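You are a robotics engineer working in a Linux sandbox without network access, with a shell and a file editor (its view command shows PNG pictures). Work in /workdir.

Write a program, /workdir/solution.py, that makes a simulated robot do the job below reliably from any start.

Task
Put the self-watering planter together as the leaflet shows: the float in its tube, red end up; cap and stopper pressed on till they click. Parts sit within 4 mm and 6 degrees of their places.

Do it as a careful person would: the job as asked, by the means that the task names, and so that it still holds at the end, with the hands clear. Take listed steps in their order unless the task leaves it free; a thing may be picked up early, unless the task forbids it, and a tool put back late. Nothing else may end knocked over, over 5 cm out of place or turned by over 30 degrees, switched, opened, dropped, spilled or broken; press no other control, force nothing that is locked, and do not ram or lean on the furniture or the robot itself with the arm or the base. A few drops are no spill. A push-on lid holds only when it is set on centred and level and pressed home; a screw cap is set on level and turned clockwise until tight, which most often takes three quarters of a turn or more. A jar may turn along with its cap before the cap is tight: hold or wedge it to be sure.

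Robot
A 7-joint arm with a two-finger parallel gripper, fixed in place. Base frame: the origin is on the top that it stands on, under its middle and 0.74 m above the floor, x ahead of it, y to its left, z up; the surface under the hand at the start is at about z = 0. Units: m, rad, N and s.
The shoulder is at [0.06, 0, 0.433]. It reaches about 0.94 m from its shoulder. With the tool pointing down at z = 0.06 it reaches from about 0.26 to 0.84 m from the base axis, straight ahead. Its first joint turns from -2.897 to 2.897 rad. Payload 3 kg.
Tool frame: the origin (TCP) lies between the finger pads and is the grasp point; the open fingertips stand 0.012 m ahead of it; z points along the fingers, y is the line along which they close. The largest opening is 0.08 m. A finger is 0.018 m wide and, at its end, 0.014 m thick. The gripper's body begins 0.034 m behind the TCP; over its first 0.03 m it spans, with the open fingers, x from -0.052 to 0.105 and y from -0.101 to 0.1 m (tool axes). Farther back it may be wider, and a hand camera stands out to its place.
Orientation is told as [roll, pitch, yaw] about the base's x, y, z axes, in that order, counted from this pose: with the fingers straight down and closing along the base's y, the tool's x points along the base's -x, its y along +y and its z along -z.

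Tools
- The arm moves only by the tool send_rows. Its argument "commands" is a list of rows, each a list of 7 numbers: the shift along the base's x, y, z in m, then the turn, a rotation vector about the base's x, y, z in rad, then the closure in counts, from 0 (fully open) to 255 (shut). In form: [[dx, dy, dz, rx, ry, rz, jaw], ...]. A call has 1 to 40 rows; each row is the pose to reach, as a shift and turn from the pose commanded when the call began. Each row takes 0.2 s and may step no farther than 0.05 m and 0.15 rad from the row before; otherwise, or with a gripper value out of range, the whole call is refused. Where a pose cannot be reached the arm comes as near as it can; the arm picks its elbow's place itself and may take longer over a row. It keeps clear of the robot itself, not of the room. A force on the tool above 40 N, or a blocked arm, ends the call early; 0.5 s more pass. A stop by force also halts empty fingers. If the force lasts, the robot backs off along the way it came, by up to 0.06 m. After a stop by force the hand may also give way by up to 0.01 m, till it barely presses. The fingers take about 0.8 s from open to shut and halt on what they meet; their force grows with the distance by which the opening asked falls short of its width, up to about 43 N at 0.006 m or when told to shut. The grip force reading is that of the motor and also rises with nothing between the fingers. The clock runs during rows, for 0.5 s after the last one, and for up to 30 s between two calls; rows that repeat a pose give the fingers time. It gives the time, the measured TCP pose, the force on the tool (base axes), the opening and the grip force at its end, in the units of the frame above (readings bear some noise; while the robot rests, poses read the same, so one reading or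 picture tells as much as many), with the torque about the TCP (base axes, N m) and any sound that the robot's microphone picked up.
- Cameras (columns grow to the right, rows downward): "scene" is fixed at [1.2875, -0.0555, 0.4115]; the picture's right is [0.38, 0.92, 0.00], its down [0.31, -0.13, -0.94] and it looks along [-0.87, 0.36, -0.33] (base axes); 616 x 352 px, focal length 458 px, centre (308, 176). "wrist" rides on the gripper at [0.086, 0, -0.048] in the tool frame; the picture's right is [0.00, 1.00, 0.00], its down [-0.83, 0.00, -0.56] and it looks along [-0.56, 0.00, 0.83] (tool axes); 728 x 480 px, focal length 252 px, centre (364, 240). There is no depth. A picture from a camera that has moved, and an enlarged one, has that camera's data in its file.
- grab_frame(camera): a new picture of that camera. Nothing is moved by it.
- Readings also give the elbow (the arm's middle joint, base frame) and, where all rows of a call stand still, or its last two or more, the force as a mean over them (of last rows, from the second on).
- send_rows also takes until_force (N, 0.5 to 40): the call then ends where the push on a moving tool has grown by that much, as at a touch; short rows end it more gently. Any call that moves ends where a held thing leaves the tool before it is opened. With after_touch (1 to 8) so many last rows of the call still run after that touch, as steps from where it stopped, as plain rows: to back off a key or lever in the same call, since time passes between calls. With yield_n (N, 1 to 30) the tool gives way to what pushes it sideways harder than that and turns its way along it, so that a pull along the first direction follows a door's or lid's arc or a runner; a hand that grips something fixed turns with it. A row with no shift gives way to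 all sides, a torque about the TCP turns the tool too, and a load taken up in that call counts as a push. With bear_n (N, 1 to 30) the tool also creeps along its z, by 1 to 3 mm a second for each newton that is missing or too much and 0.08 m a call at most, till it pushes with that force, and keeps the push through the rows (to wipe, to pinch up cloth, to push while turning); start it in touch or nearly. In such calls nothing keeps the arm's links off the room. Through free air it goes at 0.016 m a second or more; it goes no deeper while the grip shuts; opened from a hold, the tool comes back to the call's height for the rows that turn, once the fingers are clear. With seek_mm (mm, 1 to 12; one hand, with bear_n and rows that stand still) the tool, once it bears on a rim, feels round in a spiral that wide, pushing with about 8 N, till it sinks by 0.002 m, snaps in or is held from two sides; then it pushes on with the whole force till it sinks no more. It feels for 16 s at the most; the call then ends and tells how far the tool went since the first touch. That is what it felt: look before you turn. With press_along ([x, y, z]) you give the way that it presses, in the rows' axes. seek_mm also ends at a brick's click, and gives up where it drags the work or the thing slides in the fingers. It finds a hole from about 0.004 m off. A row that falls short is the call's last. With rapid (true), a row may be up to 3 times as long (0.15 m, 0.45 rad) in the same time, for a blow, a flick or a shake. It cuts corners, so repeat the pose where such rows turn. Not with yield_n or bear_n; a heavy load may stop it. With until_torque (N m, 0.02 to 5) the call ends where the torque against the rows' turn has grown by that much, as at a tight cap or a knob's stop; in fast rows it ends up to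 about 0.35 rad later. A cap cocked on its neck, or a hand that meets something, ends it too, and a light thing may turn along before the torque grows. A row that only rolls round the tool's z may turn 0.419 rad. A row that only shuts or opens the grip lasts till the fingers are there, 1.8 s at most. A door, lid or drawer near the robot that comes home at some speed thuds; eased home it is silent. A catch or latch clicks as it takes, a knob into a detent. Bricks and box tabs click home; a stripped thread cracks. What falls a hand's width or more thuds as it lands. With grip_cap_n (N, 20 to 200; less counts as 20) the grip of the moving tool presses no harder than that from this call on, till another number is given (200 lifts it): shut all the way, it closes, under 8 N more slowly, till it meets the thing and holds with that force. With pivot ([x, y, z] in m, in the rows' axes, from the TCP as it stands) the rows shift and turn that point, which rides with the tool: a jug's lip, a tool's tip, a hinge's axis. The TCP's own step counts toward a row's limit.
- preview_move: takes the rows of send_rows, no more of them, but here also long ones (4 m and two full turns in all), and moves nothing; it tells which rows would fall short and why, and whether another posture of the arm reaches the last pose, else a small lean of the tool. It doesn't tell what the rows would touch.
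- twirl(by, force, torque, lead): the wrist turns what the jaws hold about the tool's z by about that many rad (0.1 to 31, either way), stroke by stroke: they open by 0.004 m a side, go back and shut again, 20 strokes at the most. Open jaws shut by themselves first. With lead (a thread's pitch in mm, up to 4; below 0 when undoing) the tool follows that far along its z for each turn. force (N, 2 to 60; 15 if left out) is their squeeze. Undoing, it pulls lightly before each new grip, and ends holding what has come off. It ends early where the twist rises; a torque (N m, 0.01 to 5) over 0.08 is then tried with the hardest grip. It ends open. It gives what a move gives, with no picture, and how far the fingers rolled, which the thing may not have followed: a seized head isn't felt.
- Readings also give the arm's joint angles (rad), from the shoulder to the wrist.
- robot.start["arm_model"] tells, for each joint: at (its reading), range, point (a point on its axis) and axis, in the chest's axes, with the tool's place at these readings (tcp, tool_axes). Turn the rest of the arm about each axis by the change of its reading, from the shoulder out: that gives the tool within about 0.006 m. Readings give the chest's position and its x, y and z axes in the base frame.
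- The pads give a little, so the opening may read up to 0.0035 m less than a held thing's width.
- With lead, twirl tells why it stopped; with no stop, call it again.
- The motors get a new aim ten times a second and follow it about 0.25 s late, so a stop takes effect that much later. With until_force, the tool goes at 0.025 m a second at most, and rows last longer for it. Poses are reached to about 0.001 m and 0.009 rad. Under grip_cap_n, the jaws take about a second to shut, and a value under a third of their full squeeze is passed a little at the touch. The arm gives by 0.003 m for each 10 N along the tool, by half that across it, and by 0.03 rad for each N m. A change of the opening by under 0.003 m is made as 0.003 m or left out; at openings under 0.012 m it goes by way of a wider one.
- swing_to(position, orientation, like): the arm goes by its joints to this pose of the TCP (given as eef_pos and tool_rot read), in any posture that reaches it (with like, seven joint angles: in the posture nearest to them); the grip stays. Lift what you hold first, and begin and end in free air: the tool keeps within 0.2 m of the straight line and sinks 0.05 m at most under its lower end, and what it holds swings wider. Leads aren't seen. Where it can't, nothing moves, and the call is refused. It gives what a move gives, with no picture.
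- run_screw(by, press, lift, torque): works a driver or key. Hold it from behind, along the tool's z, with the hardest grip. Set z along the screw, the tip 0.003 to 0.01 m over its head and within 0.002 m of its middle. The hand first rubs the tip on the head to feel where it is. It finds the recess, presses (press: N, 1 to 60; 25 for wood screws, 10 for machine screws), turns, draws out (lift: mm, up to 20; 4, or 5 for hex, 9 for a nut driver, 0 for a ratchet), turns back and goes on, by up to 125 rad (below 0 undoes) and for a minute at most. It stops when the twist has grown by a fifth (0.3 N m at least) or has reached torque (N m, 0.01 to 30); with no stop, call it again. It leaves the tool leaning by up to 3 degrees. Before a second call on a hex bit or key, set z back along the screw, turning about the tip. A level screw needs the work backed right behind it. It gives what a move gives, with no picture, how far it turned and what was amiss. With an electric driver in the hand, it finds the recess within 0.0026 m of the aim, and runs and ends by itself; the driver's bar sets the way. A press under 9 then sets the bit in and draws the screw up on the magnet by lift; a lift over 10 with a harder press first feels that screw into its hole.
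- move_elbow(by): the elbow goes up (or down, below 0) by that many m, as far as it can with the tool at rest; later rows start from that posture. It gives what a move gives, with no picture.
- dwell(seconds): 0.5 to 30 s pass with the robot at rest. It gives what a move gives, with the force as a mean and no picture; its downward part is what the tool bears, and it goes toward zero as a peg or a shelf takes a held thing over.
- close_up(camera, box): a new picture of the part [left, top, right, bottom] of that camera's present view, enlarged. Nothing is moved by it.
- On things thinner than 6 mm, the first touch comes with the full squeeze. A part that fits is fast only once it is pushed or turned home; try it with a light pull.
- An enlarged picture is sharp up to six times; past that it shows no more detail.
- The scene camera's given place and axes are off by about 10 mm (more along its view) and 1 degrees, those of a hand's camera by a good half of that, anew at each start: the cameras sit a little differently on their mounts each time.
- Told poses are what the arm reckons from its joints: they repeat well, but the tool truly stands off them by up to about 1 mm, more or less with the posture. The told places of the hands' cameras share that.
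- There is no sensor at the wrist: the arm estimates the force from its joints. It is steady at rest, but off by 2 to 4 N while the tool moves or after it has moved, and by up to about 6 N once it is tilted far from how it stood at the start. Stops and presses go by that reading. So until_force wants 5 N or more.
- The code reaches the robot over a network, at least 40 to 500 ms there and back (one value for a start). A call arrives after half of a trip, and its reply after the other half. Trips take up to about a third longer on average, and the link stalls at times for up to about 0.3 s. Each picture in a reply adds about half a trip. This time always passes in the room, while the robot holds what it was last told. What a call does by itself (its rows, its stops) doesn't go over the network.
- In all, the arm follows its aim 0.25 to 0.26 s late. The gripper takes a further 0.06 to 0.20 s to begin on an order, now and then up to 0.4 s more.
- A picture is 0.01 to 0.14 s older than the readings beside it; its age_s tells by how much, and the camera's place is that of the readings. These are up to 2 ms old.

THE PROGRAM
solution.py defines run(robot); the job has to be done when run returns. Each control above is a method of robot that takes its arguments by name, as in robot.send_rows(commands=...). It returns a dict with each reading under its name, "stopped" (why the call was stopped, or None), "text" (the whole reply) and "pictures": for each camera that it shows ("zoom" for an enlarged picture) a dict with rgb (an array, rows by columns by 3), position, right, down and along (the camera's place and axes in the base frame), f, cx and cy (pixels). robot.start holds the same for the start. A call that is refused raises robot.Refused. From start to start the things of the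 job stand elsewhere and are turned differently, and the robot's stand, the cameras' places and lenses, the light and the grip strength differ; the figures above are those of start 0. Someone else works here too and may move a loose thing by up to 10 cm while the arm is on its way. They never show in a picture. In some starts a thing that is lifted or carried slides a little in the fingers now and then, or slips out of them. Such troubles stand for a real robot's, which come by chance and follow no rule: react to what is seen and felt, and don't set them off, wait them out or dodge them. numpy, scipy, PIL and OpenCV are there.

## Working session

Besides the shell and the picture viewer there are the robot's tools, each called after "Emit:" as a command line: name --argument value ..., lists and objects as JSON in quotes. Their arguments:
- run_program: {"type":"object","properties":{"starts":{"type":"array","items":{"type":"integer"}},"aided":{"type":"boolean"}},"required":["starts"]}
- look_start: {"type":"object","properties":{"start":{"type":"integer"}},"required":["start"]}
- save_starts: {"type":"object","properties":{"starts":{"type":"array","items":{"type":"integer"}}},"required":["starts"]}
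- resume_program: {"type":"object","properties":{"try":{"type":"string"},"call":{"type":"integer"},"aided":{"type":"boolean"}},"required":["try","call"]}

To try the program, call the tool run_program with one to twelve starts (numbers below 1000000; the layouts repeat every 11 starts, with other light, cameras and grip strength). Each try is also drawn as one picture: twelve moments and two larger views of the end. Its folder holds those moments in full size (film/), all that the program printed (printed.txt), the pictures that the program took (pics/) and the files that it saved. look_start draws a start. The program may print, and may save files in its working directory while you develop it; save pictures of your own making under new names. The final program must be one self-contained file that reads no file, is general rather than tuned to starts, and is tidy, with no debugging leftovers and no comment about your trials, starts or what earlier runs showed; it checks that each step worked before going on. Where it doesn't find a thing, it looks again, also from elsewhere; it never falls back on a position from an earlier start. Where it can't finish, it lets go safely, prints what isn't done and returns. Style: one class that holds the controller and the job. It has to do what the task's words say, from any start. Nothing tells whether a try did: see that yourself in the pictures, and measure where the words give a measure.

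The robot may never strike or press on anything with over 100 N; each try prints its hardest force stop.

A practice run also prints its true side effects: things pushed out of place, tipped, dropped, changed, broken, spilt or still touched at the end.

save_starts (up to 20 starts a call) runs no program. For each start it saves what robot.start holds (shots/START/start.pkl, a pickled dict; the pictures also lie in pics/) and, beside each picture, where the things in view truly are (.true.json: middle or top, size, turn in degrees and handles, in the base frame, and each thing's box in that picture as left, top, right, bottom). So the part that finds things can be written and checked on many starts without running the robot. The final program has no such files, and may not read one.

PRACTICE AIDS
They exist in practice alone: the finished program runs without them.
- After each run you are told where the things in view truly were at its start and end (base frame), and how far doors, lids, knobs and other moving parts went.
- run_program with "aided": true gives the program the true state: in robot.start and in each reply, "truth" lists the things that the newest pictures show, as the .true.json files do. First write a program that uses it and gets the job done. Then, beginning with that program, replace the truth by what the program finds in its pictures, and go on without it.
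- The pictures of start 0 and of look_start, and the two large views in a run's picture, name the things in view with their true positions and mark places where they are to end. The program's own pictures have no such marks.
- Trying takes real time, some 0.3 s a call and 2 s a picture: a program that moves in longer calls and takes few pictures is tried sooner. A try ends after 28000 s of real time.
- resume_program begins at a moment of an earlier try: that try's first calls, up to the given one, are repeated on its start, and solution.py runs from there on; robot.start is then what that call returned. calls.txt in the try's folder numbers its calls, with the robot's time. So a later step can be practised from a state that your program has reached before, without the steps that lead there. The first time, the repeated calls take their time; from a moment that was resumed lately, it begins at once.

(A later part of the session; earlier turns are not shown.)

```bash
cd /workdir; sed -n 1,400p src/d_job.py
```

```text
# ---------------------------------------------------------------- the job

POSE_SCALE = np.array([1, 1, 1, 0.15, 0.15, 0.15])
LEAST_RELEASE_COST = 1.0
FEELING_SPOTS = np.vstack([np.zeros(3), ring(0.0017, 0, count=6), ring(0.0033, 0, count=12)])


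def thing(kind):
    """place is where it was last known to be; carrier is what it is built into."""
    return SimpleNamespace(part=kind, place=None, carrier=None, missing=True)


def seat(kind, carrier, offset, depth=0.0, drop=(0, 0), clicks=False, rest=np.eye(4)):
    """Where a part goes in its carrier's frame, how deep it goes in, and from how far above it may be let go.

    Without a carrier it is a place on the table, where the part is to lie as rest tells.
    """
    return SimpleNamespace(part=kind, carrier=carrier, offset=frame(offset), depth=depth, drop=drop, clicks=clicks,
                           rest=rest)


def seat_place(target, spin=0.0):
    place = target.offset @ upright(0, 0, 0, spin) @ target.rest
    return target.carrier.place @ place if target.carrier else place


def askew(item, target):
    """How far a thing is turned in its seat."""
    return wrap(heading(item.place) - heading(seat_place(target)), item.part.symmetry) if item.part.symmetry else 0.0


class PlanterAssembler:
    def __init__(self, robot):
        self.robot = robot
        self.reading = robot.start
        self.pose = self.measured_pose(None)
        self.jaw = 0.0
        self.clicked = False
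        picture = robot.start['pictures']['wrist']
        self.gains = colour_cast(picture['rgb'])
        self.mount = np.eye(4)
        self.camera = np.linalg.inv(tool_frame(self.pose)) @ make_view(picture, 1, self.mount).told
        self.things = [thing(kind) for kind in (TROUGH, DECK, STOPPER, CAP, FLOAT, BOARD, TUBE,
                                                BASKET, BASKET, SEEDLING, SEEDLING)]
        self.trough, self.deck, self.stopper, self.cap, self.float, self.board, self.tube = self.things[:7]
        self.clutter = np.zeros((0, 3))
        self.row = np.eye(4)
        self.bumps = []
        self.lowest = 0.0
        self.held = None
        self.grasp = None

    # ------------------------------------------------------------ moving

    def measured_pose(self, yaw):
        return pose_of(tool_frame(np.r_[self.reading['eef_pos'], self.reading['tool_rot'][::-1]]), yaw)

    def rows_to(self, poses):
        start, rows, before = tool_frame(self.pose), [], np.zeros(3)
        for tool in map(tool_frame, poses):
            rotvec = Rotation.from_matrix(tool[:3, :3] @ start[:3, :3].T).as_rotvec()
            laps = [rotvec * (1 + lap * 2 * np.pi / (norm(rotvec) + 1e-9)) for lap in (0, -1, 1)]
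            before = min(laps, key=lambda option: norm(option - before))
            rows.append([float(value) for value in (*(tool[:3, 3] - start[:3, 3]), *before, self.jaw)])
        return rows

    def send(self, poses, **options):
        """One call of rows; True where the hand got to the last pose, with its load if it had one."""
        self.reading = self.robot.send_rows(commands=self.rows_to(poses), **options)
        self.clicked |= any(sound in str(self.reading.get('heard')) for sound in ('snap', 'click'))
        self.pose = self.measured_pose(self.pose[3])
        arrived = not self.reading['stopped'] and norm((self.pose - poses[-1]) * POSE_SCALE) < 0.008
        if self.held and self.reading['finger_gap'] < 0.5 * self.held.part.width:
            self.held.place, self.held.missing, self.held = self.load_place(), True, None
            return False
        return arrived

    def move(self, poses, step=0.04, **options):
        """Goes through the poses, halting briefly at corners; False where it was stopped."""
        legs = [self.pose, *poses]
        rows = []
        for index, (a, b) in enumerate(itertools.pairwise(legs)):
            rows += spread([a, b], step, 0.12)
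            ahead = (legs[index + 2] - b)[:3] if index + 2 < len(legs) else (a - b)[:3]
            if ahead @ (b - a)[:3] < 0.7 * norm(ahead) * norm((b - a)[:3]):
                rows.append(b)
        while rows:
            count = min(40, int((np.cumsum(abs(np.diff([self.pose, *rows], axis=0))[:, 3:].sum(1)) < 2.8).sum()))
            if not self.send(rows[:count], **options):
                return False
            rows = rows[count:]
        return True

    def follow(self, route):
        """Takes a route through free air; where the arm meets something, it backs off and shuns that place."""
        path, load = spread([self.pose, *route], 0.01, 0.05), self.held
        if self.move(route, 0.02 if load else 0.045):
            return True
        if self.reading['stopped'] and self.held is load:
            index = int(np.argmin(norm((path - self.pose) * POSE_SCALE)))
            self.bumps.append(path[min(index + 2, len(path) - 1)])
            self.move([path[max(index - 6, 0)]], 0.02)
        return False

    def grip(self, opening):
        self.jaw = float(255 * (1 - min(opening, 0.08) / 0.08))
        self.send([self.pose])

    def in_reach(self, poses):
        try:
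            return not self.robot.preview_move(commands=self.rows_to(poses)).get('would fall short')
        except self.robot.Refused:
            return False

    def load_place(self):
        return tool_frame(self.pose) @ self.grasp

    # ------------------------------------------------------------ planning

    def strain(self, pose):
        return strain(pose, self.row) + 2 * any(norm((pose - bump) * POSE_SCALE) < 0.04 for bump in self.bumps)

    def obstacles(self, without=None, near=None, radius=0.33):
        points = np.vstack([ROBOT_SKIN] + [apply(item.place, item.part.skin) for item in self.things
                                           if not item.missing and item is not without and item is not self.held])
        points = np.vstack([balls(points, 0.0), balls(self.clutter, 0.015)])
        return points if near is None else points[norm(points[:, :3] - near[:3]) < radius]

    def bodies(self, opening, load=None):
        """load: (part, its frame in the tool's) of what the hand carries."""
        return hand_bodies(opening, self.camera) + ([(load[1], load[0].bounds)] if load else [])

    def ground(self, point):
        """The level of what lies under a point."""
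        tops = [(self.board, 0.009)] + [(self.deck, 0.063)] * bool(self.deck.carrier)
        return max([0.0] + [level for item, level in tops if not item.missing
                            and (abs(local(item.place, point[:3])) < item.part.bounds[0, 1])[:2].all()])

    def routes(self, start, goal, opening, load=None, without=None):
        """Ways between two poses, up, round and down, that keep clear of everything."""
        obstacles, hand, loaded = self.obstacles(without), self.bodies(opening), self.bodies(opening, load)
        least, bound = max(goal[2], self.lowest), max(1, self.strain(start) + 0.1)
        base = max(start[2], least)
        above, below = np.arange(base, max(base, 0.4) + 0.01, 0.015 if load else 0.03), np.arange(least, base - 0.03, 0.03)
        for heights, (detour, straighten) in itertools.product((above, below), ((0, 0), (1, 0), (1, 1))):
            for height in heights:
                ends = [np.r_[pose[:2], height, pose[3:]] for pose in (start, goal)]
                middle = sweep(*(eased(end, straighten) for end in ends)) if detour else sweep(*ends)[1:-1]
                level = [ends[0], *middle, ends[1]]
                legs = (([ends[0], *level], loaded, 0.012), ([start, ends[0]], loaded if height < base else hand, -0.001),
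                        ([ends[1], goal], loaded, -0.001))
                if all(self.strain(pose) < bound and clearance(pose, bodies, obstacles) > room
                       for leg, bodies, room in legs for pose in spread(leg, 0.02, 0.15)):
                    yield [*level, goal]
                    break

    def route_to(self, goal, then=()):
        """A way to a pose after which the arm can also follow the poses in then, or None."""
        routes = self.routes(self.pose, goal, self.reading['finger_gap'], self.held and (self.held.part, self.grasp))
        return next((route for route in routes if self.in_reach([*route, *then])), None)

    def approaches(self, pose, bodies, obstacles, floor=True):
        """(clearance, direction) of the better of two ways to leave a pose: straight up, or back along the fingers."""
        least = clearance(pose, bodies, obstacles, 0.012, floor)
        if least < 0.001:
            return least, UP
        ways = []
        for way in (UP, -tool_frame(pose)[:3, 2]):
            ways.append((min(least, *(clearance(shifted(pose, way * distance), bodies, obstacles, 0.012)
                                      for distance in (0.012, 0.026, 0.04, 0.055, 0.07))), way))
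            if ways[-1][0] > least - 0.001:
                break
        return max(ways, key=lambda entry: entry[0])

    def holds(self, item):
        """The ways to take a thing, each with a cost."""
        kind, found = item.part, []
        obstacles, others = (self.obstacles(without, item.place[:3, 3]) for without in (None, item))
        for price, tool, place in grips(kind, item.place, self.ground(apply(item.place, kind.middle))):
            pose = pose_of(tool)
            for spare in (0.018, 0.009) if self.strain(pose) < 1 else ():
                bodies = self.bodies(kind.width + spare)
                room, way = self.approaches(pose, bodies, obstacles)
                if room > 0.001:
                    room = clearance(pose, bodies, others, 0.012)
                    cost = (price + 3 * self.strain(pose) ** 2 + 30 * (0.018 - spare) + 0.012 / (room + 0.001)
                            + 0.1 * abs(pose[3] - self.pose[3]))
                    found.append(SimpleNamespace(pose=pose, way=way, hover=shifted(pose, 0.055 * way), release=None,
                                                 grasp=np.linalg.inv(tool) @ place, opening=kind.width + spare, cost=cost))
                    if room > 0.008:
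                        break
        return found

    def releases(self, item, grasp, target, yaw):
        """The ways to put a thing that is held so into its seat, the cheapest first; yaw is the hand's before."""
        kind, found = item.part, []
        obstacles = self.obstacles(item, seat_place(target)[:3, 3])
        drops = np.linspace(*target.drop, min(int(np.ptp(target.drop) / 0.003), 6) + 1)
        for spin in np.arange(0, 2 * np.pi - 0.01, target.carrier and kind.symmetry or np.pi / 24):
            home = pose_of(seat_place(target, spin) @ np.linalg.inv(grasp))
            if self.strain(home) > 1 or abs(home[4:]).max() > 1.2 or not target.carrier and clearance(
                    shifted(home, 0.02 * UP), [(grasp, kind.bounds)], obstacles) < 0.012:
                continue
            for drop, spare in itertools.product(drops, (0.018, 0.007) if kind is SEEDLING else (0.007,)):
                pose, bodies = shifted(home, drop * UP), self.bodies(kind.width + spare)
                room = clearance(pose, bodies, obstacles, 0.012)
                if room > 0.0015:
                    own = [balls(apply(tool_frame(at) @ grasp, kind.skin), -0.001) for at in (pose, home)]
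                    free, way = self.approaches(pose, bodies, np.vstack([obstacles, *own]))
                    if free > 0.001:
                        cost = (3 * self.strain(pose) ** 2 + 0.012 / (room + 0.001) + 100 * (drop - drops[0])
                                + 0.25 * abs(pose[3] - yaw))
                        found.append(SimpleNamespace(pose=pose, way=way, spin=spin, drop=drop, opening=kind.width + spare,
                                                     hover=shifted(home, (target.depth + 0.025) * UP), cost=cost))
                        break
        return sorted(found, key=lambda release: release.cost)

    def way_out(self, item, pose, grasp):
        """Poses that lift a grasped thing, out from under the robot's plate if need be; or None."""
        if item.part is not DECK:
            return [shifted(pose, 0.035 * UP)]
        obstacles, loaded = self.obstacles(item, pose), self.bodies(item.part.width, (item.part, grasp))
        raised = shifted(pose, 0.014 * UP)
        if norm(self.trough.place[:2, 3] - pose[:2]) < 0.1:
            return [shifted(pose, 0.05 * UP)]
        for reach, swing, angle in itertools.product(np.arange(0, 0.13, 0.015), (0, -0.4, 0.4), np.arange(12) * np.pi / 6):
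            out = raised + [reach * np.cos(angle), reach * np.sin(angle), 0, swing, 0, 0]
            lift = [raised, out, shifted(out, 0.085 * UP)]
            if all(self.strain(step) < 1 and clearance(step, loaded, obstacles) > room
                   for leg, room in ((lift[1:], 0.008), (lift[:2], 0.001)) for step in spread(leg, 0.015, 0.1)):
                return lift
        return None

    def plan(self, item, target):
        """The cheapest hold with which the arm can take a thing to its seat, with the way there; or None."""
        holds, known, tries = self.holds(item), {}, 0
        while holds and tries < 30:
            hold = min(holds, key=lambda option: option.cost)
            if hold.release is None:
                key = tuple(hold.grasp[:3].round(3).flat)
                if key not in known:
                    known[key] = self.releases(item, hold.grasp, target, hold.pose[3])
                if known[key]:
                    hold.release = known[key][0]
                    hold.cost += hold.release.cost - LEAST_RELEASE_COST
                    continue
            else:
                tries, hold.target = tries + 1, target
                if self.complete(item, hold):
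                    return hold
                for other in holds:
                    other.cost += 1.5 * (norm((other.pose - hold.pose)[3:5] * [1, 2]) < 0.3)
            holds = [other for other in holds if other is not hold]
        return None

    def complete(self, item, hold):
        """Finds the ways to a hold and from there to its release; False where the arm can't follow any."""
        hold.lift = self.way_out(item, hold.pose, hold.grasp)
        if hold.lift:
            onward = self.routes(hold.lift[-1], hold.release.hover, item.part.width, (item.part, hold.grasp), item)
            for hold.route, carry in zip(self.routes(self.pose, hold.hover, hold.opening), itertools.cycle(onward)):
                if self.in_reach([*hold.route, hold.pose, *hold.lift, *carry, hold.release.pose]):
                    return True
        return False

    def plan_tow(self, hole):
        """A way to drag the lying deck by a hole till the hand has room to take its neck; or None."""
        place, bodies, others = self.deck.place, self.bodies(0.08), self.obstacles(self.deck, self.deck.place[:3, 3], 0.5)
        spots = place[:3, 3] + 0.01 * np.mgrid[-30:31, -30:31, :1].reshape(3, -1).T
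        spots = spots[cKDTree(others[others[:, 2] > 0.04, :2]).query(spots[:, :2])[0] > 0.07]
        roomy = cKDTree([spot for spot in spots if self.strain(pose_of(frame(spot, FINGERS_DOWN))) < 0.3] or [UP])

        def judge(cell, path):
            where = apply(place, [hole, 0, 0])[:2] + 0.012 * cell[:2]
            pose = pose_of(tool_frame(hooked(*where, *0.12 * cell[2:])), path[-1].pose[3] if path else None)
            deck = towed(path[-1].deck if path else place, hole, where)
            if not 0.3 < abs(pose[5]) < 0.65 or self.strain(pose) > 0.9 or clearance(pose, bodies, others[:0]) < 0.001:
                return None
            room = clearance(pose, bodies, others, floor=False) if path else self.approaches(pose, bodies, others, False)[0]
            if room < 0.007 or clearance(pose_of(deck), [(np.eye(4), DECK.bounds)], others, floor=False) < -0.006:
                return None
            left = roomy.query(apply(deck, [[0, 0, 0], [hole, 0, 0]]))[0]
            return left.sum() - 3 * room, SimpleNamespace(pose=pose, deck=deck, done=left[0] < 0.007)

        starts = list(itertools.product([0], [0], range(52), range(-3, 4), (-5, -4, -3, 3, 4, 5)))
        paths = (path for path in best_first(starts, judge, 15000) if path[-1].done and len(path) > 2)
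        for path in itertools.islice(paths, 20):
            pose, *drag = (step.pose for step in path)
            (_, way), (room, back) = (self.approaches(at, bodies, others, False) for at in (pose, drag[-1]))
            route = room > 0.007 and self.route_to(shifted(pose, 0.055 * way), [pose, *drag[::5], drag[-1]])
            if route:
                return SimpleNamespace(pose=pose, hover=route[-1], route=route, lift=drag, way=back, opening=0.08,
                                       target=None, hole=hole, end=path[-1].deck)
        return None

    def plans(self, item, target):
        """Holds for a thing: to take it to its seat, else to bring it to where it can be taken better."""
        direct = self.plan(item, target)
        if item is self.deck and item.place[2, 3] < 0.003 and not (direct and direct.cost < 7):
            yield from map(self.plan_tow, (GAUGE_HOLE, BASKET_HOLES[1]))
        yield direct
        if not item.carrier:
            yield from (self.plan(item, aside) for aside in self.free_seats(item, item.place))

    def free_seats(self, item, place):
        """Places on the bare table before the row where a thing can be put down, upright or else on its side."""
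        around = cKDTree(self.obstacles(item)[:, :2])
        middle = local(self.row, self.trough.place[:3, 3])[0]
        points = [apply(self.row, [middle + along, -0.19, 0]) for along in np.arange(-0.3, 0.31, 0.075)]
        points = [point for point in points if around.query(point[:2])[0] > 0.09]
        points.sort(key=lambda point: abs(norm((point - SHOULDER)[:2]) - 0.47))
        rests = [np.eye(4)] if tilt(place) < 2.3 else [on_side(item.part, side) for side in (1, -1)]
        return [seat(item.part, None, point, drop=(0, 0.009), rest=rest) for point in points[:2] for rest in rests]

    # ------------------------------------------------------------ looking

    def look(self, around=None):
        """A picture of the wrist camera, enlarged to the given points if there are any."""
        tool = tool_frame(self.pose)
        if around is None:
            picture = self.robot.grab_frame(camera='wrist')['pictures']['wrist']
        else:
            whole = self.robot.start['pictures']['wrist']
            size = np.array(whole['rgb'].shape[1::-1])
            pixels = project(SimpleNamespace(eye=tool @ self.camera @ self.mount, f=whole['f'], centre=size / 2), around)
            low, high = np.clip(pixels.min(0) - 25, 0, size - 120), np.clip(pixels.max(0) + 25, 120, size)
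            picture = self.robot.close_up(camera='wrist', box=[int(edge) for edge in (*low, *high)])['pictures']['zoom']
        view = make_view(picture, self.gains, self.mount)
        view.tool = tool
        return screened(view, [(tool, finger_boxes(self.reading['finger_gap'])), (np.eye(4), [MOUNTING_PLATE, POLE])])

    def hover_over(self, point, distance, yaw=None, lean=0.4):
        """Brings the camera to look at a point from about that far; that lean of the hand looks straight down."""
        sight = self.camera[:3, :3] @ np.array([0, -0.2, 0.98])
        obstacles, options = self.obstacles(), []
        bodies = self.bodies(0.08, self.held and (self.held.part, self.grasp))
        for angles in itertools.product(np.arange(24) * np.pi / 12, (0.4, 0.2, 0.0, -0.2, -0.4, 0.6)):
            tool = tool_frame(np.array([0, 0, 0, *angles, 0]))
            tool[:3, 3] = point[:3] - apply(tool, self.camera[:3, 3] + distance * sight)
            tool[2, 3] = max(tool[2, 3], self.lowest)
            pose = pose_of(tool)
            if self.strain(pose) < 0.8 and clearance(pose, bodies, obstacles, 0.04) > 0.03:
                turning = 0.25 * abs(pose[3] - self.pose[3]) if yaw is None else abs(wrap(pose[3] - yaw))
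                options.append((2 * abs(pose[4] - lean) + self.strain(pose) + turning, pose))
        routes = (self.route_to(pose) for _, pose in sorted(options, key=lambda option: option[0])[:12])
        route = next(filter(None, routes), None)
        return route is not None and self.follow(route)

    def candidates(self, view, item, near, radius, rests=None):
        """(support, place) of what resembles a thing in a view and is no other thing, the best first."""
        kind = item.part
        ground = self.ground if kind.size[0] < 0.1 else lambda point: 0.0
        others = [other.place[:3, 3] for other in self.things
                  if other is not item and other.part is kind and not other.missing]
        return [(quality, settled(view, kind, place, ground(place[:3, 3])) if rests is None else place)
                for quality, place in detect(view, kind, rests or standing(kind), near, radius, ground)
                if all(norm(other - place[:3, 3]) > 0.025 for other in others)]

    def adopt(self, view, item, near, radius):
        """Searches a view for a standing thing that isn't where it was, or hasn't been seen yet."""
        for quality, place in self.candidates(view, item, near, radius)[:1]:
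            if quality > item.part.sure:
                item.place, item.missing = place, False
                return True
        return False

    def confirm(self, view, item):
        """Refines a loose thing's place; False where the view doesn't show it there."""
        spin = 0.1 if item.part.symmetry or tilt(item.place) > 0.5 else 0
        place = align([view], item.part, item.place, (0.005, 0.005, 0, 0, 0, spin))
        seen = support(view, item.part, place) > 0.6 * item.part.sure
        if seen and item.part not in (TROUGH, BOARD):
            item.place = place
        return seen

    def refresh(self, view):
        """Brings the places of the loose things in a view up to date; returns the ids of those that it shows."""
        shown = []
        for item in self.things:
            if item.place is None or item.carrier or item is self.held or item.part in (TROUGH, BOARD):
                continue
            if norm(item.place[:3, 3] - view.eye[:3, 3]) < 0.45 and outline(view, item.part, item.place).share > 0.4:
                if not item.missing and self.confirm(view, item):
                    shown.append(id(item))
                elif item.missing or contrast(view, item.part, item.place)[0] < 0.1:
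                    if item.part is not TUBE and self.adopt(view, item, item.place[:3, 3], 0.13):
                        shown.append(id(item))
        return shown

    def stations(self):
        """Points of the table to look at: along the line of work that the scene camera shows, then all in reach."""
        picture = self.robot.grab_frame(camera='scene')['pictures']['scene']
        view = make_view(picture, colour_cast(picture['rgb']), np.eye(4))
        troughs = detect(view, TROUGH, standing(TROUGH), SHOULDER, 0.8)
        trough = troughs[0][1] if troughs else upright(*self.pose[:2], 0, azimuth(self.pose) + np.pi / 2)
        boards = [found for side in (-0.3, 0.3)
                  for found in detect(view, BOARD, standing(BOARD), apply(trough, [side, 0, 0]), 0.12)]
        quality, board = max(boards, key=lambda found: found[0], default=(0, None))
```

```bash
cd /workdir; sed -n 400,780p src/d_job.py; cat dev/trace.py; cat dev/t11.py dev/map.py dev/off.py
```

```text
        quality, board = max(boards, key=lambda found: found[0], default=(0, None))
        self.set_row(board if quality > BOARD.sure else trough, 0.02)
        along = self.row[:3, 0] * np.sign(self.row[:3, 0] @ (trough[:3, 3] - SHOULDER))
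        yield from (trough[:3, 3] * [1, 1, 0] + side * along for side in (0, -0.3, 0.3))
        grid = [SHOULDER * [1, 1, 0] + turn(angle * UP)[:, 0] * radius
                for angle in np.arange(-2.2, 2.3, 0.55) for radius in (0.38, 0.65)]
        yield from sorted(grid, key=lambda point: norm(point - trough[:3, 3]))[:9]

    def set_row(self, place, margin=0.0):
        place = upright(*place[:2, 3], 0, heading(place) + np.pi * (local(place, SHOULDER)[1] > 0))
        self.row = place @ frame((0, -margin, 0))

    def survey(self):
        """Finds all things and what stands around them, and calibrates the camera on the way."""
        self.grip(0.08)
        pairs, views = [], []
        for count, point in enumerate(self.stations(), 1):
            self.lowest = 0.3
            if self.hover_over(point, 0.42):
                first = self.look()
                aside = [shifted(self.pose, side * tool_frame(self.pose)[:3, 1]) for side in (0.04, -0.04)]
                self.follow([min(aside, key=lambda pose: self.strain(pose) + local(self.row, pose[:3])[1])])
                pairs.append((first, self.look()))
                views += pairs[-1]
                self.study(views, first)
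            self.lowest = 0.0
            if count < 3:
                continue
            self.clutter = self.unexplained(pairs)
            if count == 3 or not any(item.missing for item in self.things):
                point = point if self.board.missing else self.board.place[:3, 3]
                for yaw in (1.6, 3.1):
                    if self.hover_over(point, 0.3, azimuth(point) + yaw):
                        views.append(self.look())
                        self.study(views, views[-1])
                self.clutter = self.unexplained(pairs)
            if not any(item.missing for item in self.things):
                return

    def study(self, views, view):
        """Looks for the things still missing in a new view, and fits the camera's mount to all that is known."""
        for item in self.things:
            if item.missing and item.part not in (BOARD, TUBE):
                self.adopt(view, item, view.eye[:3, 3], 0.35)
        if self.board.missing and not self.float.missing and self.adopt(view, self.board, self.float.place[:3, 3], 0.15):
            self.board.place = min((self.board.place @ upright(0, 0, 0, flip) for flip in (0, np.pi)),
                                   key=lambda place: norm(apply(place, RACK[0]) - self.float.place[:3, 3]))
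        if not self.board.missing:
            self.set_row(self.board.place)
            if self.tube.missing:
                self.adopt(view, self.tube, apply(self.board.place, TUBE_SOCKET), 0.015)
        known = [(item, [other for other in views if norm(other.eye[:3, 3] - item.place[:3, 3]) < 0.55] or [view])
                 for item in self.things if not item.missing]
        for item, near in known:
            if item.part not in (TROUGH, BOARD, DECK):
                level = self.ground(item.place[:3, 3])
                item.place = settled(near[-1], item.part, item.place, min(level, 0.009))
        sightings = [entry for entry in known if entry[0].part in (DECK, STOPPER, CAP, BASKET) or len(known) < 5]
        if sightings:
            self.mount = calibrate(sightings, self.mount)
        for other in views:
            other.eye = other.told @ self.mount
        for item, near in known:
            item.place = align(near, item.part, item.place, (0.01, 0.01, 0, 0, 0, 0.05 * bool(item.part.symmetry)), 0.008)

    def unexplained(self, pairs):
        """The raised points in pairs of views that belong to no known thing, each with a column down to the table."""
        points = np.vstack([np.zeros((0, 3))] + [raised_points(*pair) for pair in pairs])
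        known = np.vstack([ROBOT_SKIN] + [apply(item.place, item.part.skin) for item in self.things if not item.missing])
        points = points[cKDTree(known[:, :2]).query(points[:, :2])[0] > 0.04]
        columns = [points[points[:, 2] > drop] - drop * UP for drop in np.arange(0, 0.4, 0.025)]
        return np.unique(np.round(np.vstack(columns) / 0.012), axis=0) * 0.012

    def find(self, item):
        """Looks for a loose thing, however it lies: from above its last place, then from round about."""
        if item.place is None:
            self.survey()
            return not item.missing
        kind, last = item.part, apply(item.place, item.part.middle) * [1, 1, 0]
        item.missing, self.lowest = True, 0.16
        for shift in ((0, 0), (0, -0.12), (0.14, 0), (-0.14, 0), (0, 0.1), (0, -0.26), (0.2, -0.2), (-0.2, -0.2)):
            point = last + self.row[:3, :2] @ shift
            if not self.hover_over(point, 0.3):
                continue
            views = [self.look()]
            found = [entry for rests in (standing(kind), *fallen(kind))
                     for entry in self.candidates(views[0], item, point, 0.16, rests)[:3] if entry[0] > 0.5 * kind.sure]
            if not found:
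                continue
            point = apply(max(found, key=lambda entry: entry[0])[1], kind.middle)
            if self.hover_over(point, 0.24, self.pose[3] + np.pi / 2 * np.sign(azimuth(point) + 0.8 - self.pose[3]), 0.1):
                views.append(self.look())
            quality, place = max((locate(views, kind, place) for _, place in found), key=lambda entry: entry[0])
            if quality > 0.85 * kind.sure:
                item.place, item.missing = place, False
                break
        self.lowest = 0.0
        return not item.missing

    def find_planter(self):
        """Measures the trough from above, by its deck once that is in; it looks farther where it was moved."""
        base = self.deck if self.deck.carrier else self.trough
        looks = base.part.seated
        for distance, yaw in ((0.25, None), (0.34, heading(base.place)), (0.3, heading(base.place) + np.pi)):
            if not self.hover_over(np.r_[base.place[:2, 3], 0.07], distance, yaw, max(self.pose[4], 0) if self.held else 0.4):
                continue
            view = self.uncovered(self.look())
            place = align([view], looks, base.place, (0.005, 0.005, 0, 0, 0, 0.03))
            found = [(support(view, looks, place), place)]
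            if found[0][0] < 0.7:
                level = base.place[2, 3]
                found += [(quality, settled(view, looks, place, level)) for quality, place in
                          detect(view, looks, standing(looks), base.place[:3, 3], 0.14, lambda point: level)]
            quality, place = max(found, key=lambda entry: entry[0])
            if quality > 0.5:
                place = place @ upright(0, 0, 0, np.pi * (abs(wrap(heading(place) - heading(base.place))) > np.pi / 2))
                if not self.held or norm(place[:3, 3] - base.place[:3, 3]) > 0.004:
                    self.shift_assembly(self.trough, place @ np.linalg.inv(base.place) @ self.trough.place)
                return True
        return False

    def uncovered(self, view):
        """The view, knowing what the load and the things built into the deck hide of it."""
        covers = [(item.place, item.part.bounds) for item in self.things if item.carrier and item is not self.deck]
        return screened(view, covers + ([(self.load_place(), self.held.part.bounds)] if self.held else []))

    def shift_assembly(self, base, place):
        """Puts a thing at a new place, along with all that is built into it."""
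        change = place @ np.linalg.inv(base.place)
        for item in self.things:
            if item.carrier is base:
                self.shift_assembly(item, change @ item.place)
        base.place = place

    def sight_planter(self, view):
        """False where a view tells that the planter was moved; once the deck is in, its place is refined as well."""
        view = self.uncovered(view)
        if not self.deck.carrier:
            return outline(view, TROUGH, self.trough.place).share < 0.15 or contrast(view, TROUGH, self.trough.place)[0] > 0.12
        place = align([view], DECK.seated, self.deck.place, (0.004, 0.004, 0, 0, 0, 0.02))
        line = outline(view, DECK.seated, place)
        seen = len(line.points) > 20 and support(view, DECK.seated, place) > 0.35 * min(1, line.share / 0.6)
        if seen:
            self.shift_assembly(self.deck, place)
        return seen

    def sight_load(self, view):
        """Measures how the held thing lies: it may slide and swing between the pads, and turn about its own axis."""
        kind, tool, place = self.held.part, tool_frame(self.pose), self.load_place()
        forward = np.cross(tool[:3, 1], place[:3, 2])
        pivot = frame(tool[:3, 3], np.stack([forward, np.cross(place[:3, 2], forward), place[:3, 2]], 1))
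        give = (0.002, 0.0005, 0.002, 0, 0.03, 0.03 * bool(kind.symmetry))
        fits = [align([view], kind, place, give, reach, pivot) for reach in (0.003, 0.012)]
        quality = [support(view, kind, fit) for fit in fits]
        self.grasp = np.linalg.inv(tool) @ fits[int(quality[1] > quality[0] + 0.05)]

    # ------------------------------------------------------------ handling

    def pick(self, item, target):
        """Takes a thing for its seat, or else to put it down better; returns where it is to go once it is lifted."""
        for _ in range(9):
            if item.missing and not self.find(item):
                return None
            hold, planned = next(filter(None, self.plans(item, target)), None), item.place
            if hold is None:
                return None
            self.grip(hold.opening)
            if not self.follow(hold.route):
                continue
            if id(item) not in self.refresh(self.look()) and not item.carrier:
                item.missing = True
                continue
            change = motion(item.part, planned, item.place)
            if hold.target is None:
                change = frame((item.place - planned)[:3] @ [hold.hole, 0, 0, 1])
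            hover, pose, *lift = (pose_of(change @ tool_frame(step), step[3])
                                  for step in (hold.hover, hold.pose, *hold.lift))
            room = self.approaches(pose, self.bodies(hold.opening), self.obstacles(None, pose))[0]
            if norm((pose - hold.pose) * POSE_SCALE) > 0.012 or room < 0.0005 or not self.follow([hover]):
                continue
            if hold.target is None:
                self.tow(pose, hold)
            elif self.close_on(item, pose):
                self.move(lift, 0.012)
                return hold.target
            self.grip(hold.opening)
            self.move([shifted(self.pose, 0.055 * hold.way)], 0.015)
        return None

    def tow(self, pose, hold):
        """Dips a fingertip into a hole of the lying deck and drags it along."""
        self.move([pose], 0.004, until_force=7)
        if self.pose[2] < pose[2] + 0.0025:
            self.move(hold.lift, 0.006, until_force=10)
            self.deck.place, self.deck.missing = hold.end, True

    def close_on(self, item, pose):
        """Goes down to a thing and shuts the fingers on it; False where they didn't get it."""
        self.move([pose], 0.004, until_force=7)
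        if norm((self.pose - pose) * POSE_SCALE) > 0.004 or not self.between_fingers(item):
            return False
        self.grip(0)
        if abs(self.reading['finger_gap'] + 0.0015 - item.part.width) > 0.005:
            return False
        self.held, self.grasp = item, np.linalg.inv(tool_frame(self.pose)) @ item.place
        self.grasp[1, 3] -= apply(self.grasp, item.part.stances[0][2] * UP)[1]
        item.carrier = None
        return True

    def between_fingers(self, item):
        view = self.look()
        place = align([view], item.part, item.place, (0.002, 0.002, 0, 0, 0, 0.02 * bool(item.part.symmetry)), 0.003)
        return norm(place[:3, 3] - item.place[:3, 3]) < 0.004 and (
            contrast(view, item.part, place)[0] > 0.08 or support(view, item.part, place) > 0.3)

    def insert(self, target):
        """Lowers the held thing into its seat and lets go of it there; False where it is still in the hand or lost."""
        item, carrier, sought, rounds = self.held, target.carrier, False, [7, len(FEELING_SPOTS)]
        for _ in range(6):
            release = self.bring_over(target)
            if not self.held or not rounds:
                return False
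            if release is None:
                continue
            around = [apply(self.load_place(), corners(item.part.bounds))]
            around += [apply(self.trough.place, corners(TROUGH.bounds))] if carrier else []
            view = self.look(np.vstack(around))
            self.sight_load(view)
            if carrier and not self.sight_planter(view) and not sought:
                sought = True
                self.find_planter()
                continue
            places = [seat_place(target, release.spin + flip) for flip in (0, item.part.symmetry)]
            place = max(places, key=lambda option: np.trace(option @ np.linalg.inv(self.load_place())))
            home = pose_of(place @ np.linalg.inv(self.grasp), self.pose[3])
            if norm((home - release.pose)[3:]) > 0.15:
                continue
            if self.lower(target, home, release.drop, FEELING_SPOTS[:rounds.pop(0) if carrier else 1]):
                item.place = frame((self.pose - home)[:3] * [1, 1, 0]) @ place
                self.let_go(release.opening, release.way)
                return True
            if self.held:
                self.move([np.r_[self.pose[:2], max(self.pose[2], release.hover[2]), self.pose[3:]]], 0.01)
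        return False

    def bring_over(self, target):
        """Carries the held thing to just over its seat; returns the release that it is ready for."""
        releases = self.releases(self.held, self.grasp, target, self.pose[3])[:8] if self.held else []
        for release in releases:
            route = self.route_to(release.hover, [release.pose])
            if route:
                return release if self.follow(route) else None
        return None

    def lower(self, target, home, drop, spots):
        """Feels for the seat at spots round the aim; True once the load is home, or as near as it is to be let go."""
        self.clicked = False
        for spot in spots:
            aim = shifted(home, spot)
            above = shifted(aim, (target.depth + 0.004) * UP)
            level = max(self.pose[2], above[2])
            way = [np.r_[self.pose[:2], level, self.pose[3:]], np.r_[above[:2], level, above[3:]], above]
            if not self.move(way, 0.01):
                return False
            self.move([above, shifted(aim, (drop or -0.003) * UP)], 0.0025, until_force=6)
            short = self.pose[2] - home[2] - drop
            if not self.held or short < (0.003 if target.carrier and not target.clicks else 0.005):
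                return bool(self.held) and (not target.clicks or self.press(home[2]))
        return False

    def press(self, level):
        """Pushes the load down ever harder till it clicks, then takes the force off."""
        for force in (12, 20, 30):
            if self.held and not self.clicked:
                self.move([np.r_[self.pose[:2], level - 0.002 - 0.0004 * force, self.pose[3:]]], 0.001, until_force=force)
                if self.reading['wrist_force'][2] > 5:
                    self.send([shifted(self.pose, 0.0003 * self.reading['wrist_force'][2] * UP)])
        return bool(self.held) and self.clicked

    def let_go(self, opening, way):
        self.held = None
        self.grip(opening)
        self.move([shifted(self.pose, way * distance) for distance in (0.02, 0.07)], 0.012)

    def put_aside(self):
        """Frees the hand: on the bare table if it can, else by lowering its load till it touches."""
        item = self.held
        for target in self.free_seats(item, self.load_place()):
            if self.held and self.insert(target):
                return
        if self.held:
            self.move([shifted(self.pose, -apply(self.load_place(), item.part.skin)[:, 2].min() * UP)], 0.005, until_force=6)
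        if self.held:
            item.place, item.missing = self.load_place(), True
            self.let_go(item.part.width + 0.018, UP)

    def inspect(self, item, target):
        """Whether a thing is in its seat, as seen from where the hand is, or else from above."""
        looks, place = item.part.seated, seat_place(target)
        for attempt in range(3):
            if attempt and not self.hover_over(apply(place, item.part.bounds[0].sum(0) * UP), 0.17,
                                               self.pose[3] + np.pi / 2 * (attempt - 1), 0.4 / attempt):
                continue
            view = self.look()
            spins = np.arange(12) * np.pi / 12 if item.part is SEEDLING else [0]
            start = max((item.place @ upright(0, 0, 0, spin) for spin in spins),
                        key=lambda spun: contrast(view, looks, spun)[0])
            fit = align([view], looks, start, (0.002, 0.002, 0.0005, 0, 0, 0.1 * bool(looks.symmetry)), 0.003)
            if support(view, looks, fit) > 0.35 and norm(fit[:3, 3] - place[:3, 3]) < 0.005:
                item.place = fit if looks.symmetry else item.place
                return True
        if self.find(item) and norm(item.place[:3, 3] - place[:3, 3]) > 0.005:
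            return False
        item.place, item.missing = place, False
        return True

    def build_in(self, target):
        """One step of the leaflet: returns the thing that sits in the seat after it, or None."""
        item, placed, failed = None, 0, []
        for _ in range(10):
            if item is None:
                item = min((other for other in self.things if other.part is target.part and not other.carrier),
                           key=lambda other: (id(other) in failed, other.missing or norm(other.place[:2, 3])))
            goal = self.pick(item, target)
            if not goal:
                if item.carrier or id(item) in failed:
                    break
                failed, item = [*failed, id(item)], None
            elif self.held and self.insert(goal) and goal is target and self.inspect(item, target):
                item.carrier, placed = target.carrier, placed + 1
                if abs(askew(item, target)) < 0.075 or placed > 2:
                    break
            if self.held:
                self.put_aside()
            if goal is target:
                self.find_planter()
        return item if item and item.carrier else None

    def assemble(self):
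        """Takes the steps of the leaflet in their order, as far as they work; returns those that are left undone."""
        steps = [seat(DECK, self.trough, (0, 0, 0.058), 0.012),
                 seat(STOPPER, self.deck, (0, 0, 0.015), 0.009, clicks=True),
                 seat(TUBE, self.deck, (GAUGE_HOLE, 0, -0.048), 0.053),
                 seat(FLOAT, self.tube, (0, 0, 0.004), 0.1, (0.027, 0.045)),
                 seat(CAP, self.tube, (0, 0, 0.094), 0.01, clicks=True),
                 *(seat(BASKET, self.deck, (x, 0, -0.03), 0.035, (0, 0.003)) for x in BASKET_HOLES)]
        while steps:
            item = self.build_in(steps[0])
            if item is None:
                break
            if abs(askew(item, steps.pop(0))) > 0.1:
                print(f'Not done: a {item.part.name} is in its place, but is turned askew.')
            if item.part is BASKET:
                item.place = self.deck.place @ frame(local(self.deck.place, item.place[:3, 3]))
                steps.append(seat(SEEDLING, item, (0, 0, 0.004), 0.042, (0, 0.0045)))
        return steps

    def run(self):
        self.survey()
        if self.trough.missing or not self.find_planter():
            print('Not done: the trough was not found, so nothing is assembled.')
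            return
        if not self.board.missing and local(self.trough.place, self.board.place[:3, 3])[0] < 0:
            self.trough.place = self.trough.place @ upright(0, 0, 0, np.pi)
        for step in self.assemble()[:1]:
            print(f'Not done: the {step.part.name} is not in its place, nor is what follows it in the leaflet.')
        self.hover_over(self.trough.place[:3, 3], 0.36)


def run(robot):
    PlanterAssembler(robot).run()


# ---- development only
import pickle, time
_LOG=[]; _T={'truth':[]}
_N={'planter trough':'trough','planter deck':'deck','filler stopper':'stopper','gauge tube':'tube','gauge float':'float','gauge cap':'cap','net basket':'basket','seedling plug':'seedling','seedling board':'board'}
np.set_printoptions(precision=3,suppress=True,linewidth=200)
_F=open('trace.txt','w')
def _p(*a): print(*a,file=_F,flush=True)
def _err(item,place=None):
    place=item.place if place is None else place
    if place is None: return 'None'
    c=apply(place,item.part.middle if item.part is not BOARD else [0,0,.018]); L=[t for t in _T['truth'] if _N.get(t['name'])==item.part.name]
    if not L: return '%s@%s'%(item.part.name,c)
    t=min(L,key=lambda t:norm(c-t['centre']))
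    return '%s@%s err%s'%(item.part.name,c,((c-t['centre'])*1e3).round(1))+(' dyaw%.1f'%np.degrees(wrap(heading(place)-np.radians(t['yaw']),item.part.symmetry)) if item.part.symmetry else '')+' tilt%.1f/%s'%(np.degrees(tilt(place)),t['tilt'])
class _Proxy:
    def __init__(s,r): s._r=r; s.start=r.start; s.Refused=r.Refused; s.n=0
    def __getattr__(s,name):
        def f(**k):
            s.n+=1
            try: r=getattr(s._r,name)(**k)
            except s._r.Refused as e: _p('   #%d REFUSED'%s.n,name,str(e)[:200]); raise
            if r.get('truth') and r.get('pictures'): _T['truth']=r['truth']
            A=_T.get('A')
            if name=='preview_move':
                if r.get('would fall short'): _p('   #%d preview %d rows:'%(s.n,len(k['commands'])),str(r['would fall short'])[:130])
            elif name in('grab_frame','close_up'):
                _LOG.append(dict(tag='c%d'%s.n,pics={k:dict(p,rgb=cv2.imencode('.jpg',p['rgb'],[1,97])[1].tobytes()) for k,p in r['pictures'].items()},gains=A.gains,pos=A.reading['eef_pos'],rot=A.reading['tool_rot'],gap=A.reading['finger_gap'],truth=_T['truth'],mount=A.mount,grasp=A.grasp,held=A.held and A.held.part.name,places=[(t.part.name,t.place) for t in A.things]))
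            else:
                _p('   #%d t%.0f %s'%(s.n,r['time'],name[:5]),np.array(r['eef_pos']),np.array(r['tool_rot'][::-1]).round(2),'gap',r['finger_gap'],'F',r['wrist_force'],'q',np.array(r['joint angles']).round(1),k.get('until_force',''),r.get('heard') or '',(r['stopped'] or '').replace('the force on the tool changed by as much as was asked','touch').split(';')[0][11:120],(r['text'][:300] if 'seek_mm' in k else ''))
            return r
        return f
def _wrap(name,show):
    f=getattr(PlanterAssembler,name)
    def g(self,*a,**k):
        t0=time.process_time(); r=f(self,*a,**k)
        _p(name,'#%d'%self.robot.n,'%.1fs'%(time.process_time()-t0),show(self,r,*a)); return r
    setattr(PlanterAssembler,name,g)
_wrap('study',lambda s,r,*a:(s.mount[:3,3]*1e3).round(1).tolist()+[t.part.name for t in s.things if t.missing])
_wrap('survey',lambda s,r:'\n   '+'\n   '.join(_err(t) for t in s.things))
_wrap('plan',lambda s,r,i,t:(i.part.name,r and (r.pose,round(r.opening,3),r.way,round(r.cost,2))))
_wrap('plan_tow',lambda s,r,h:r and (r.pose,len(r.lift),r.lift[-1],r.hole))
_wrap('tow',lambda s,r,*a:_err(s.deck))
_wrap('refresh',lambda s,r,v:[t.part.name for t in s.things if id(t) in r])
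_wrap('find',lambda s,r,i:(r,_err(i)))
_wrap('pick',lambda s,r,i,t:(bool(r),i.part.name,'aside' if r and not r.carrier else ''))
_wrap('find_planter',lambda s,r:(r,_err(s.trough)))
_wrap('put_aside',lambda s,r:'')
_wrap('between_fingers',lambda s,r,i:(r,_err(i)))
_wrap('sight_load',lambda s,r,v:(_err(s.held,tool_frame(s.pose)@s.grasp),round(support(v,s.held.part,tool_frame(s.pose)@s.grasp),2)))
_wrap('sight_planter',lambda s,r,v:(r,_err(s.deck if s.deck.carrier else s.trough)))
_wrap('insert',lambda s,r,t:(r,t.part.name))
_wrap('lower',lambda s,r,t,h,d,sp:(r,t.part.name,((s.pose-h)[:3]*1e3).round(1),round(d*1e3),h[3:].round(2)))
_wrap('inspect',lambda s,r,i,t:(r,_err(i),(local(t.carrier.place@t.offset,i.place[:3,3])*1e3).round(1)))
for _n in globals().get('_MORE',()): _wrap(_n,lambda s,r,*a:str(r)[:60])
_send=PlanterAssembler.send
def _send2(s,poses,**o):
    r=_send(s,poses,**o)
    if not s.reading['stopped']: _p('      off',((s.pose-poses[-1])*1e3).round(1).tolist())
    return r
PlanterAssembler.send=_send2
_PARTS={p.name:p for p in (TROUGH,BOARD,DECK,STOPPER,TUBE,FLOAT,CAP,BASKET,SEEDLING)}
_build=PlanterAssembler.build_in; _T['done']=[]; _T['skip']=[]
def _build2(s,target):
    if _T['skip']:
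        i=_T['skip'].pop(0); _T['done'].append(i); return s.things[i]
    ids=[id(t) for t in s.things]
    st={k:v for k,v in vars(s).items() if k not in('robot','things','trough','deck','stopper','cap','float','board','tube','held')}
    pickle.dump(dict(st=st,things=[(t.place,t.carrier and ids.index(id(t.carrier)),t.missing) for t in s.things],done=_T['done'],pics=_T['pics']),open('state_%d.pkl'%s.robot.n,'wb'))
    _p('STEP #%d'%s.robot.n,target.part.name)
    r=_build(s,target)
    if r: _T['done'].append(ids.index(id(r)))
    return r
PlanterAssembler.build_in=_build2
def run(robot):
    P=_Proxy(robot); S=None
    if robot.start['time']>1:
        path=open('/workdir/dev/resume.txt').read().strip(); S=pickle.load(open(path,'rb')); P.n=int(path.split('_')[-1][:-4])
        P.start=dict(robot.start,pictures=S['pics'])
    _T['pics']={'wrist':P.start['pictures']['wrist']}
    A=_T['A']=PlanterAssembler(P)
    if S:
        vars(A).update(S['st']); _T['skip']=list(S['done'])
        for t,(p,c,m) in zip(A.things,S['things']): t.place,t.carrier,t.missing=p,None if c is None else A.things[c],m
        A.survey=lambda:vars(A).pop('survey'); A.find_planter=lambda:bool(vars(A).pop('find_planter'))
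    try: A.run()
    finally: pickle.dump(_LOG,open('log.pkl','wb'))
from map import *
tg=None
for d in eval(sys.argv[1]):
  A=state('020_start8',27); tg=seat(DECK,A.trough,(0,0,0.058),0.012); ex=[];hands=[]
  A.deck.place=frame((*d[:2],0))@A.deck.place@upright(0,0,0,d[2]); print('--',d)
  for i in range(3):
    t=time.time(); h=next(filter(None,A.plans(A.deck,tg)),None)
    if not h: print(None,round(time.time()-t)); break
    if h.target: print('pick',h.pose,bool(h.target.carrier),round(h.cost,1)); break
    o=A.obstacles(A.deck); R=[round(1e3*clearance(p,A.bodies(0.08),o,floor=False)) for p in h.lift]
    A.deck.place=h.end; print(h.pose[3:],h.lift[-1][3:],h.hole,len(h.lift),min(R),A.deck.place[:2,3],round(heading(A.deck.place),2),round(time.time()-t),flush=True)
from off import *
def draw_map(A,extra=(),hands=(),out='/workdir/v/a.png',x0=-0.5,y1=0.75,s=900,size=(720,900)):
    im=np.full((*size,3),255,'u1'); px=lambda p:(int((p[0]-x0)*s),int((y1-p[1])*s))
    for g in np.arange(-0.5,1,0.1):
        cv2.line(im,px((g,-1)),px((g,1)),(230,230,230)); cv2.line(im,px((-1,g)),px((1,g)),(230,230,230))
        cv2.putText(im,'%.1f'%g,(px((g,0))[0],12),0,0.4,(0,0,0)); cv2.putText(im,'%.1f'%g,(0,px((0,g))[1]),0,0.4,(0,0,0))
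    for p in sorted(A.obstacles().tolist(),key=lambda p:p[2]): cv2.circle(im,px(p),max(1,int(p[3]*s*0.3)),(int(max(0,255-p[2]*1500)),100,int(min(255,p[2]*1500))),-1)
    for pts,c in extra:
        for p in pts: cv2.circle(im,px(p),1,c,-1)
    for pose,bodies in hands:
        for pl,boxes in bodies:
            for b in boxes:
                P=np.array([px(p) for p in apply(tool_frame(pose)@pl,corners(b[None]))]); cv2.polylines(im,[cv2.convexHull(P)],True,(0,150,0))
    cv2.imwrite(out,im)
if __name__=='__main__':
    A=state('020_start8',27); draw_map(A)
import sys; sys.path.insert(0,'/workdir/dev')
from lib import *
class Fake:
    class Refused(Exception): pass
    def preview_move(s,**k): return {}
def state(run,n):
    S=pickle.load(open(glob.glob(f'/workdir/runs/{run}*/state_{n}.pkl')[0],'rb'))
    R=Fake(); R.start=dict(S['st']['reading'],pictures=S['pics']); A=PlanterAssembler(R); vars(A).update(S['st'])
    for t,(p,c,m) in zip(A.things,S['things']): t.place,t.carrier,t.missing=p,None if c is None else A.things[c],m
    return A
```

```bash
cd /workdir; ls runs | tail -12; ls runs/025_start8 runs/025_start8/pics | head -60; cat runs/025_start8/trace.txt | grep -v off | cut -c1-200 | head -60
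```

```text
018_start5
018_start6
018_start9
019_start8
020_start2
020_start7
020_start8
021_start8
022_start8
023_start8
024_start8
025_start8
runs/025_start8:
calls.txt
film
film.png
log.pkl
pics
printed.txt
solution.py
state_27.pkl
trace.txt

runs/025_start8/pics:
036_wrist.json
036_wrist.png
044_wrist.json
044_wrist.png
STEP #27 deck
plan #27 0.3s ('deck', None)
   #28 preview 14 rows: row 2, 3, 4, 5, 6, 7, 8, 9, 10, 11, 12, 13, 14 (row 2: the arm would meet the robot's body; short by 0.023 m and 0.087 rad; anothe
   #29 preview 16 rows: row 3, 4, 5, 6, 7, 8, 9, 10, 11, 12, 13, 14, 15, 16 (row 3: the arm would meet the robot's body; short by 0.023 m and 0.087 rad; a
plan_tow #30 24.2s (array([-0.222,  0.316,  0.033,  4.32 , -0.24 , -0.36 ]), 37, array([ 0.075,  0.309,  0.033,  4.8  ,  0.24 , -0.36 ]), 0.108)
   #31 t72 send_ [-0.012  0.394  0.243] [-2.1  0.4 -0. ] gap 0.0799 F [-0.5, 1.3, 0.1] q [ 0.9 -0.1  0.7  2.8 -1.1  0.2 -1.5]    
   #32 t76 send_ [-0.223  0.316  0.088] [-1.96 -0.24 -0.36] gap 0.0799 F [-1.3, 0.4, -0.5] q [ 1.1  0.9  0.7  2.4 -1.6  0.1 -1.1]    
refresh #33 0.0s ['deck']
   #34 t77 send_ [-0.221  0.315  0.089] [-1.96 -0.24 -0.36] gap 0.0799 F [-1.8, 0.7, -0.1] q [ 1.1  0.9  0.7  2.4 -1.6  0.1 -1.1]    
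   #35 t81 send_ [-0.222  0.315  0.034] [-1.97 -0.24 -0.36] gap 0.0799 F [-2.7, 0.2, 1.6] q [ 1.1  1.1  0.6  2.3 -1.9  0.2 -0.9] 7  row 15: touch 
   #36 t89 send_ [-0.152  0.279  0.032] [-1.48 -0.   -0.36] gap 0.0799 F [-2.0, 2.0, 0.3] q [ 1.1  1.   0.6  2.4 -2.2  0.1 -1.1] 10   
   #37 t98 send_ [-0.056  0.308  0.033] [-1.48  0.24 -0.36] gap 0.0799 F [-2.2, 0.2, 0.7] q [ 0.6  1.1  0.7  2.5 -2.6  0.3 -1.2] 10   
   #38 t105 send_ [0.075 0.308 0.034] [-1.49  0.24 -0.36] gap 0.0798 F [-2.8, 1.4, 3.4] q [ 0.4  1.   0.5  2.4 -2.5  0.  -1.6] 10   
tow #38 0.0s deck@[0.013 0.294 0.012] err[238.9  97.4   0. ] dyaw-53.3 tilt0.0/0
   #39 t106 send_ [0.075 0.308 0.034] [-1.48  0.24 -0.36] gap 0.0798 F [-2.5, 1.4, 3.4] q [ 0.4  1.   0.5  2.4 -2.5  0.  -1.6]    
   #40 t107 send_ [0.076 0.309 0.088] [-1.49  0.24 -0.36] gap 0.0799 F [-1.3, 1.4, -1.0] q [ 0.4  0.8  0.5  2.5 -2.4 -0.1 -1.6]    
find #40 31.2s (False, 'deck@[0.013 0.294 0.012] err[238.9  97.4   0. ] dyaw-53.3 tilt0.0/0')
pick #40 55.9s (False, 'deck', '')
find #40 32.3s (False, 'deck@[0.013 0.294 0.012] err[238.9  97.4   0. ] dyaw-53.3 tilt0.0/0')
pick #40 32.3s (False, 'deck', '')
```

Emit:
look_start --start 8

```text
time: 0.0
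eef_pos: [0.4754, 0.2953, 0.2805]
tool_rot: [0.0, 0.0, 0.0]
wrist_force: [0.0, 0.0, 0.0]
torque: [0.0, 0.0, 0.0]
finger_gap: 0.0799
grip_force: 0.0
joint angles: [0.616, 0.117, 0.0, 2.354, 0.0, 0.67, 0.618]
elbow: [0.1571, 0.0692, 0.737]
chest position: [0.0001, -0.0001, 0.433]
chest axes: [[1.0, 0.0002, 0.0], [-0.0002, 1.0, 0.0], [0.0, 0.0, 1.0]]
pictures: runs/026_start8/pics/000_scene.png, runs/026_start8/pics/000_wrist.png
```

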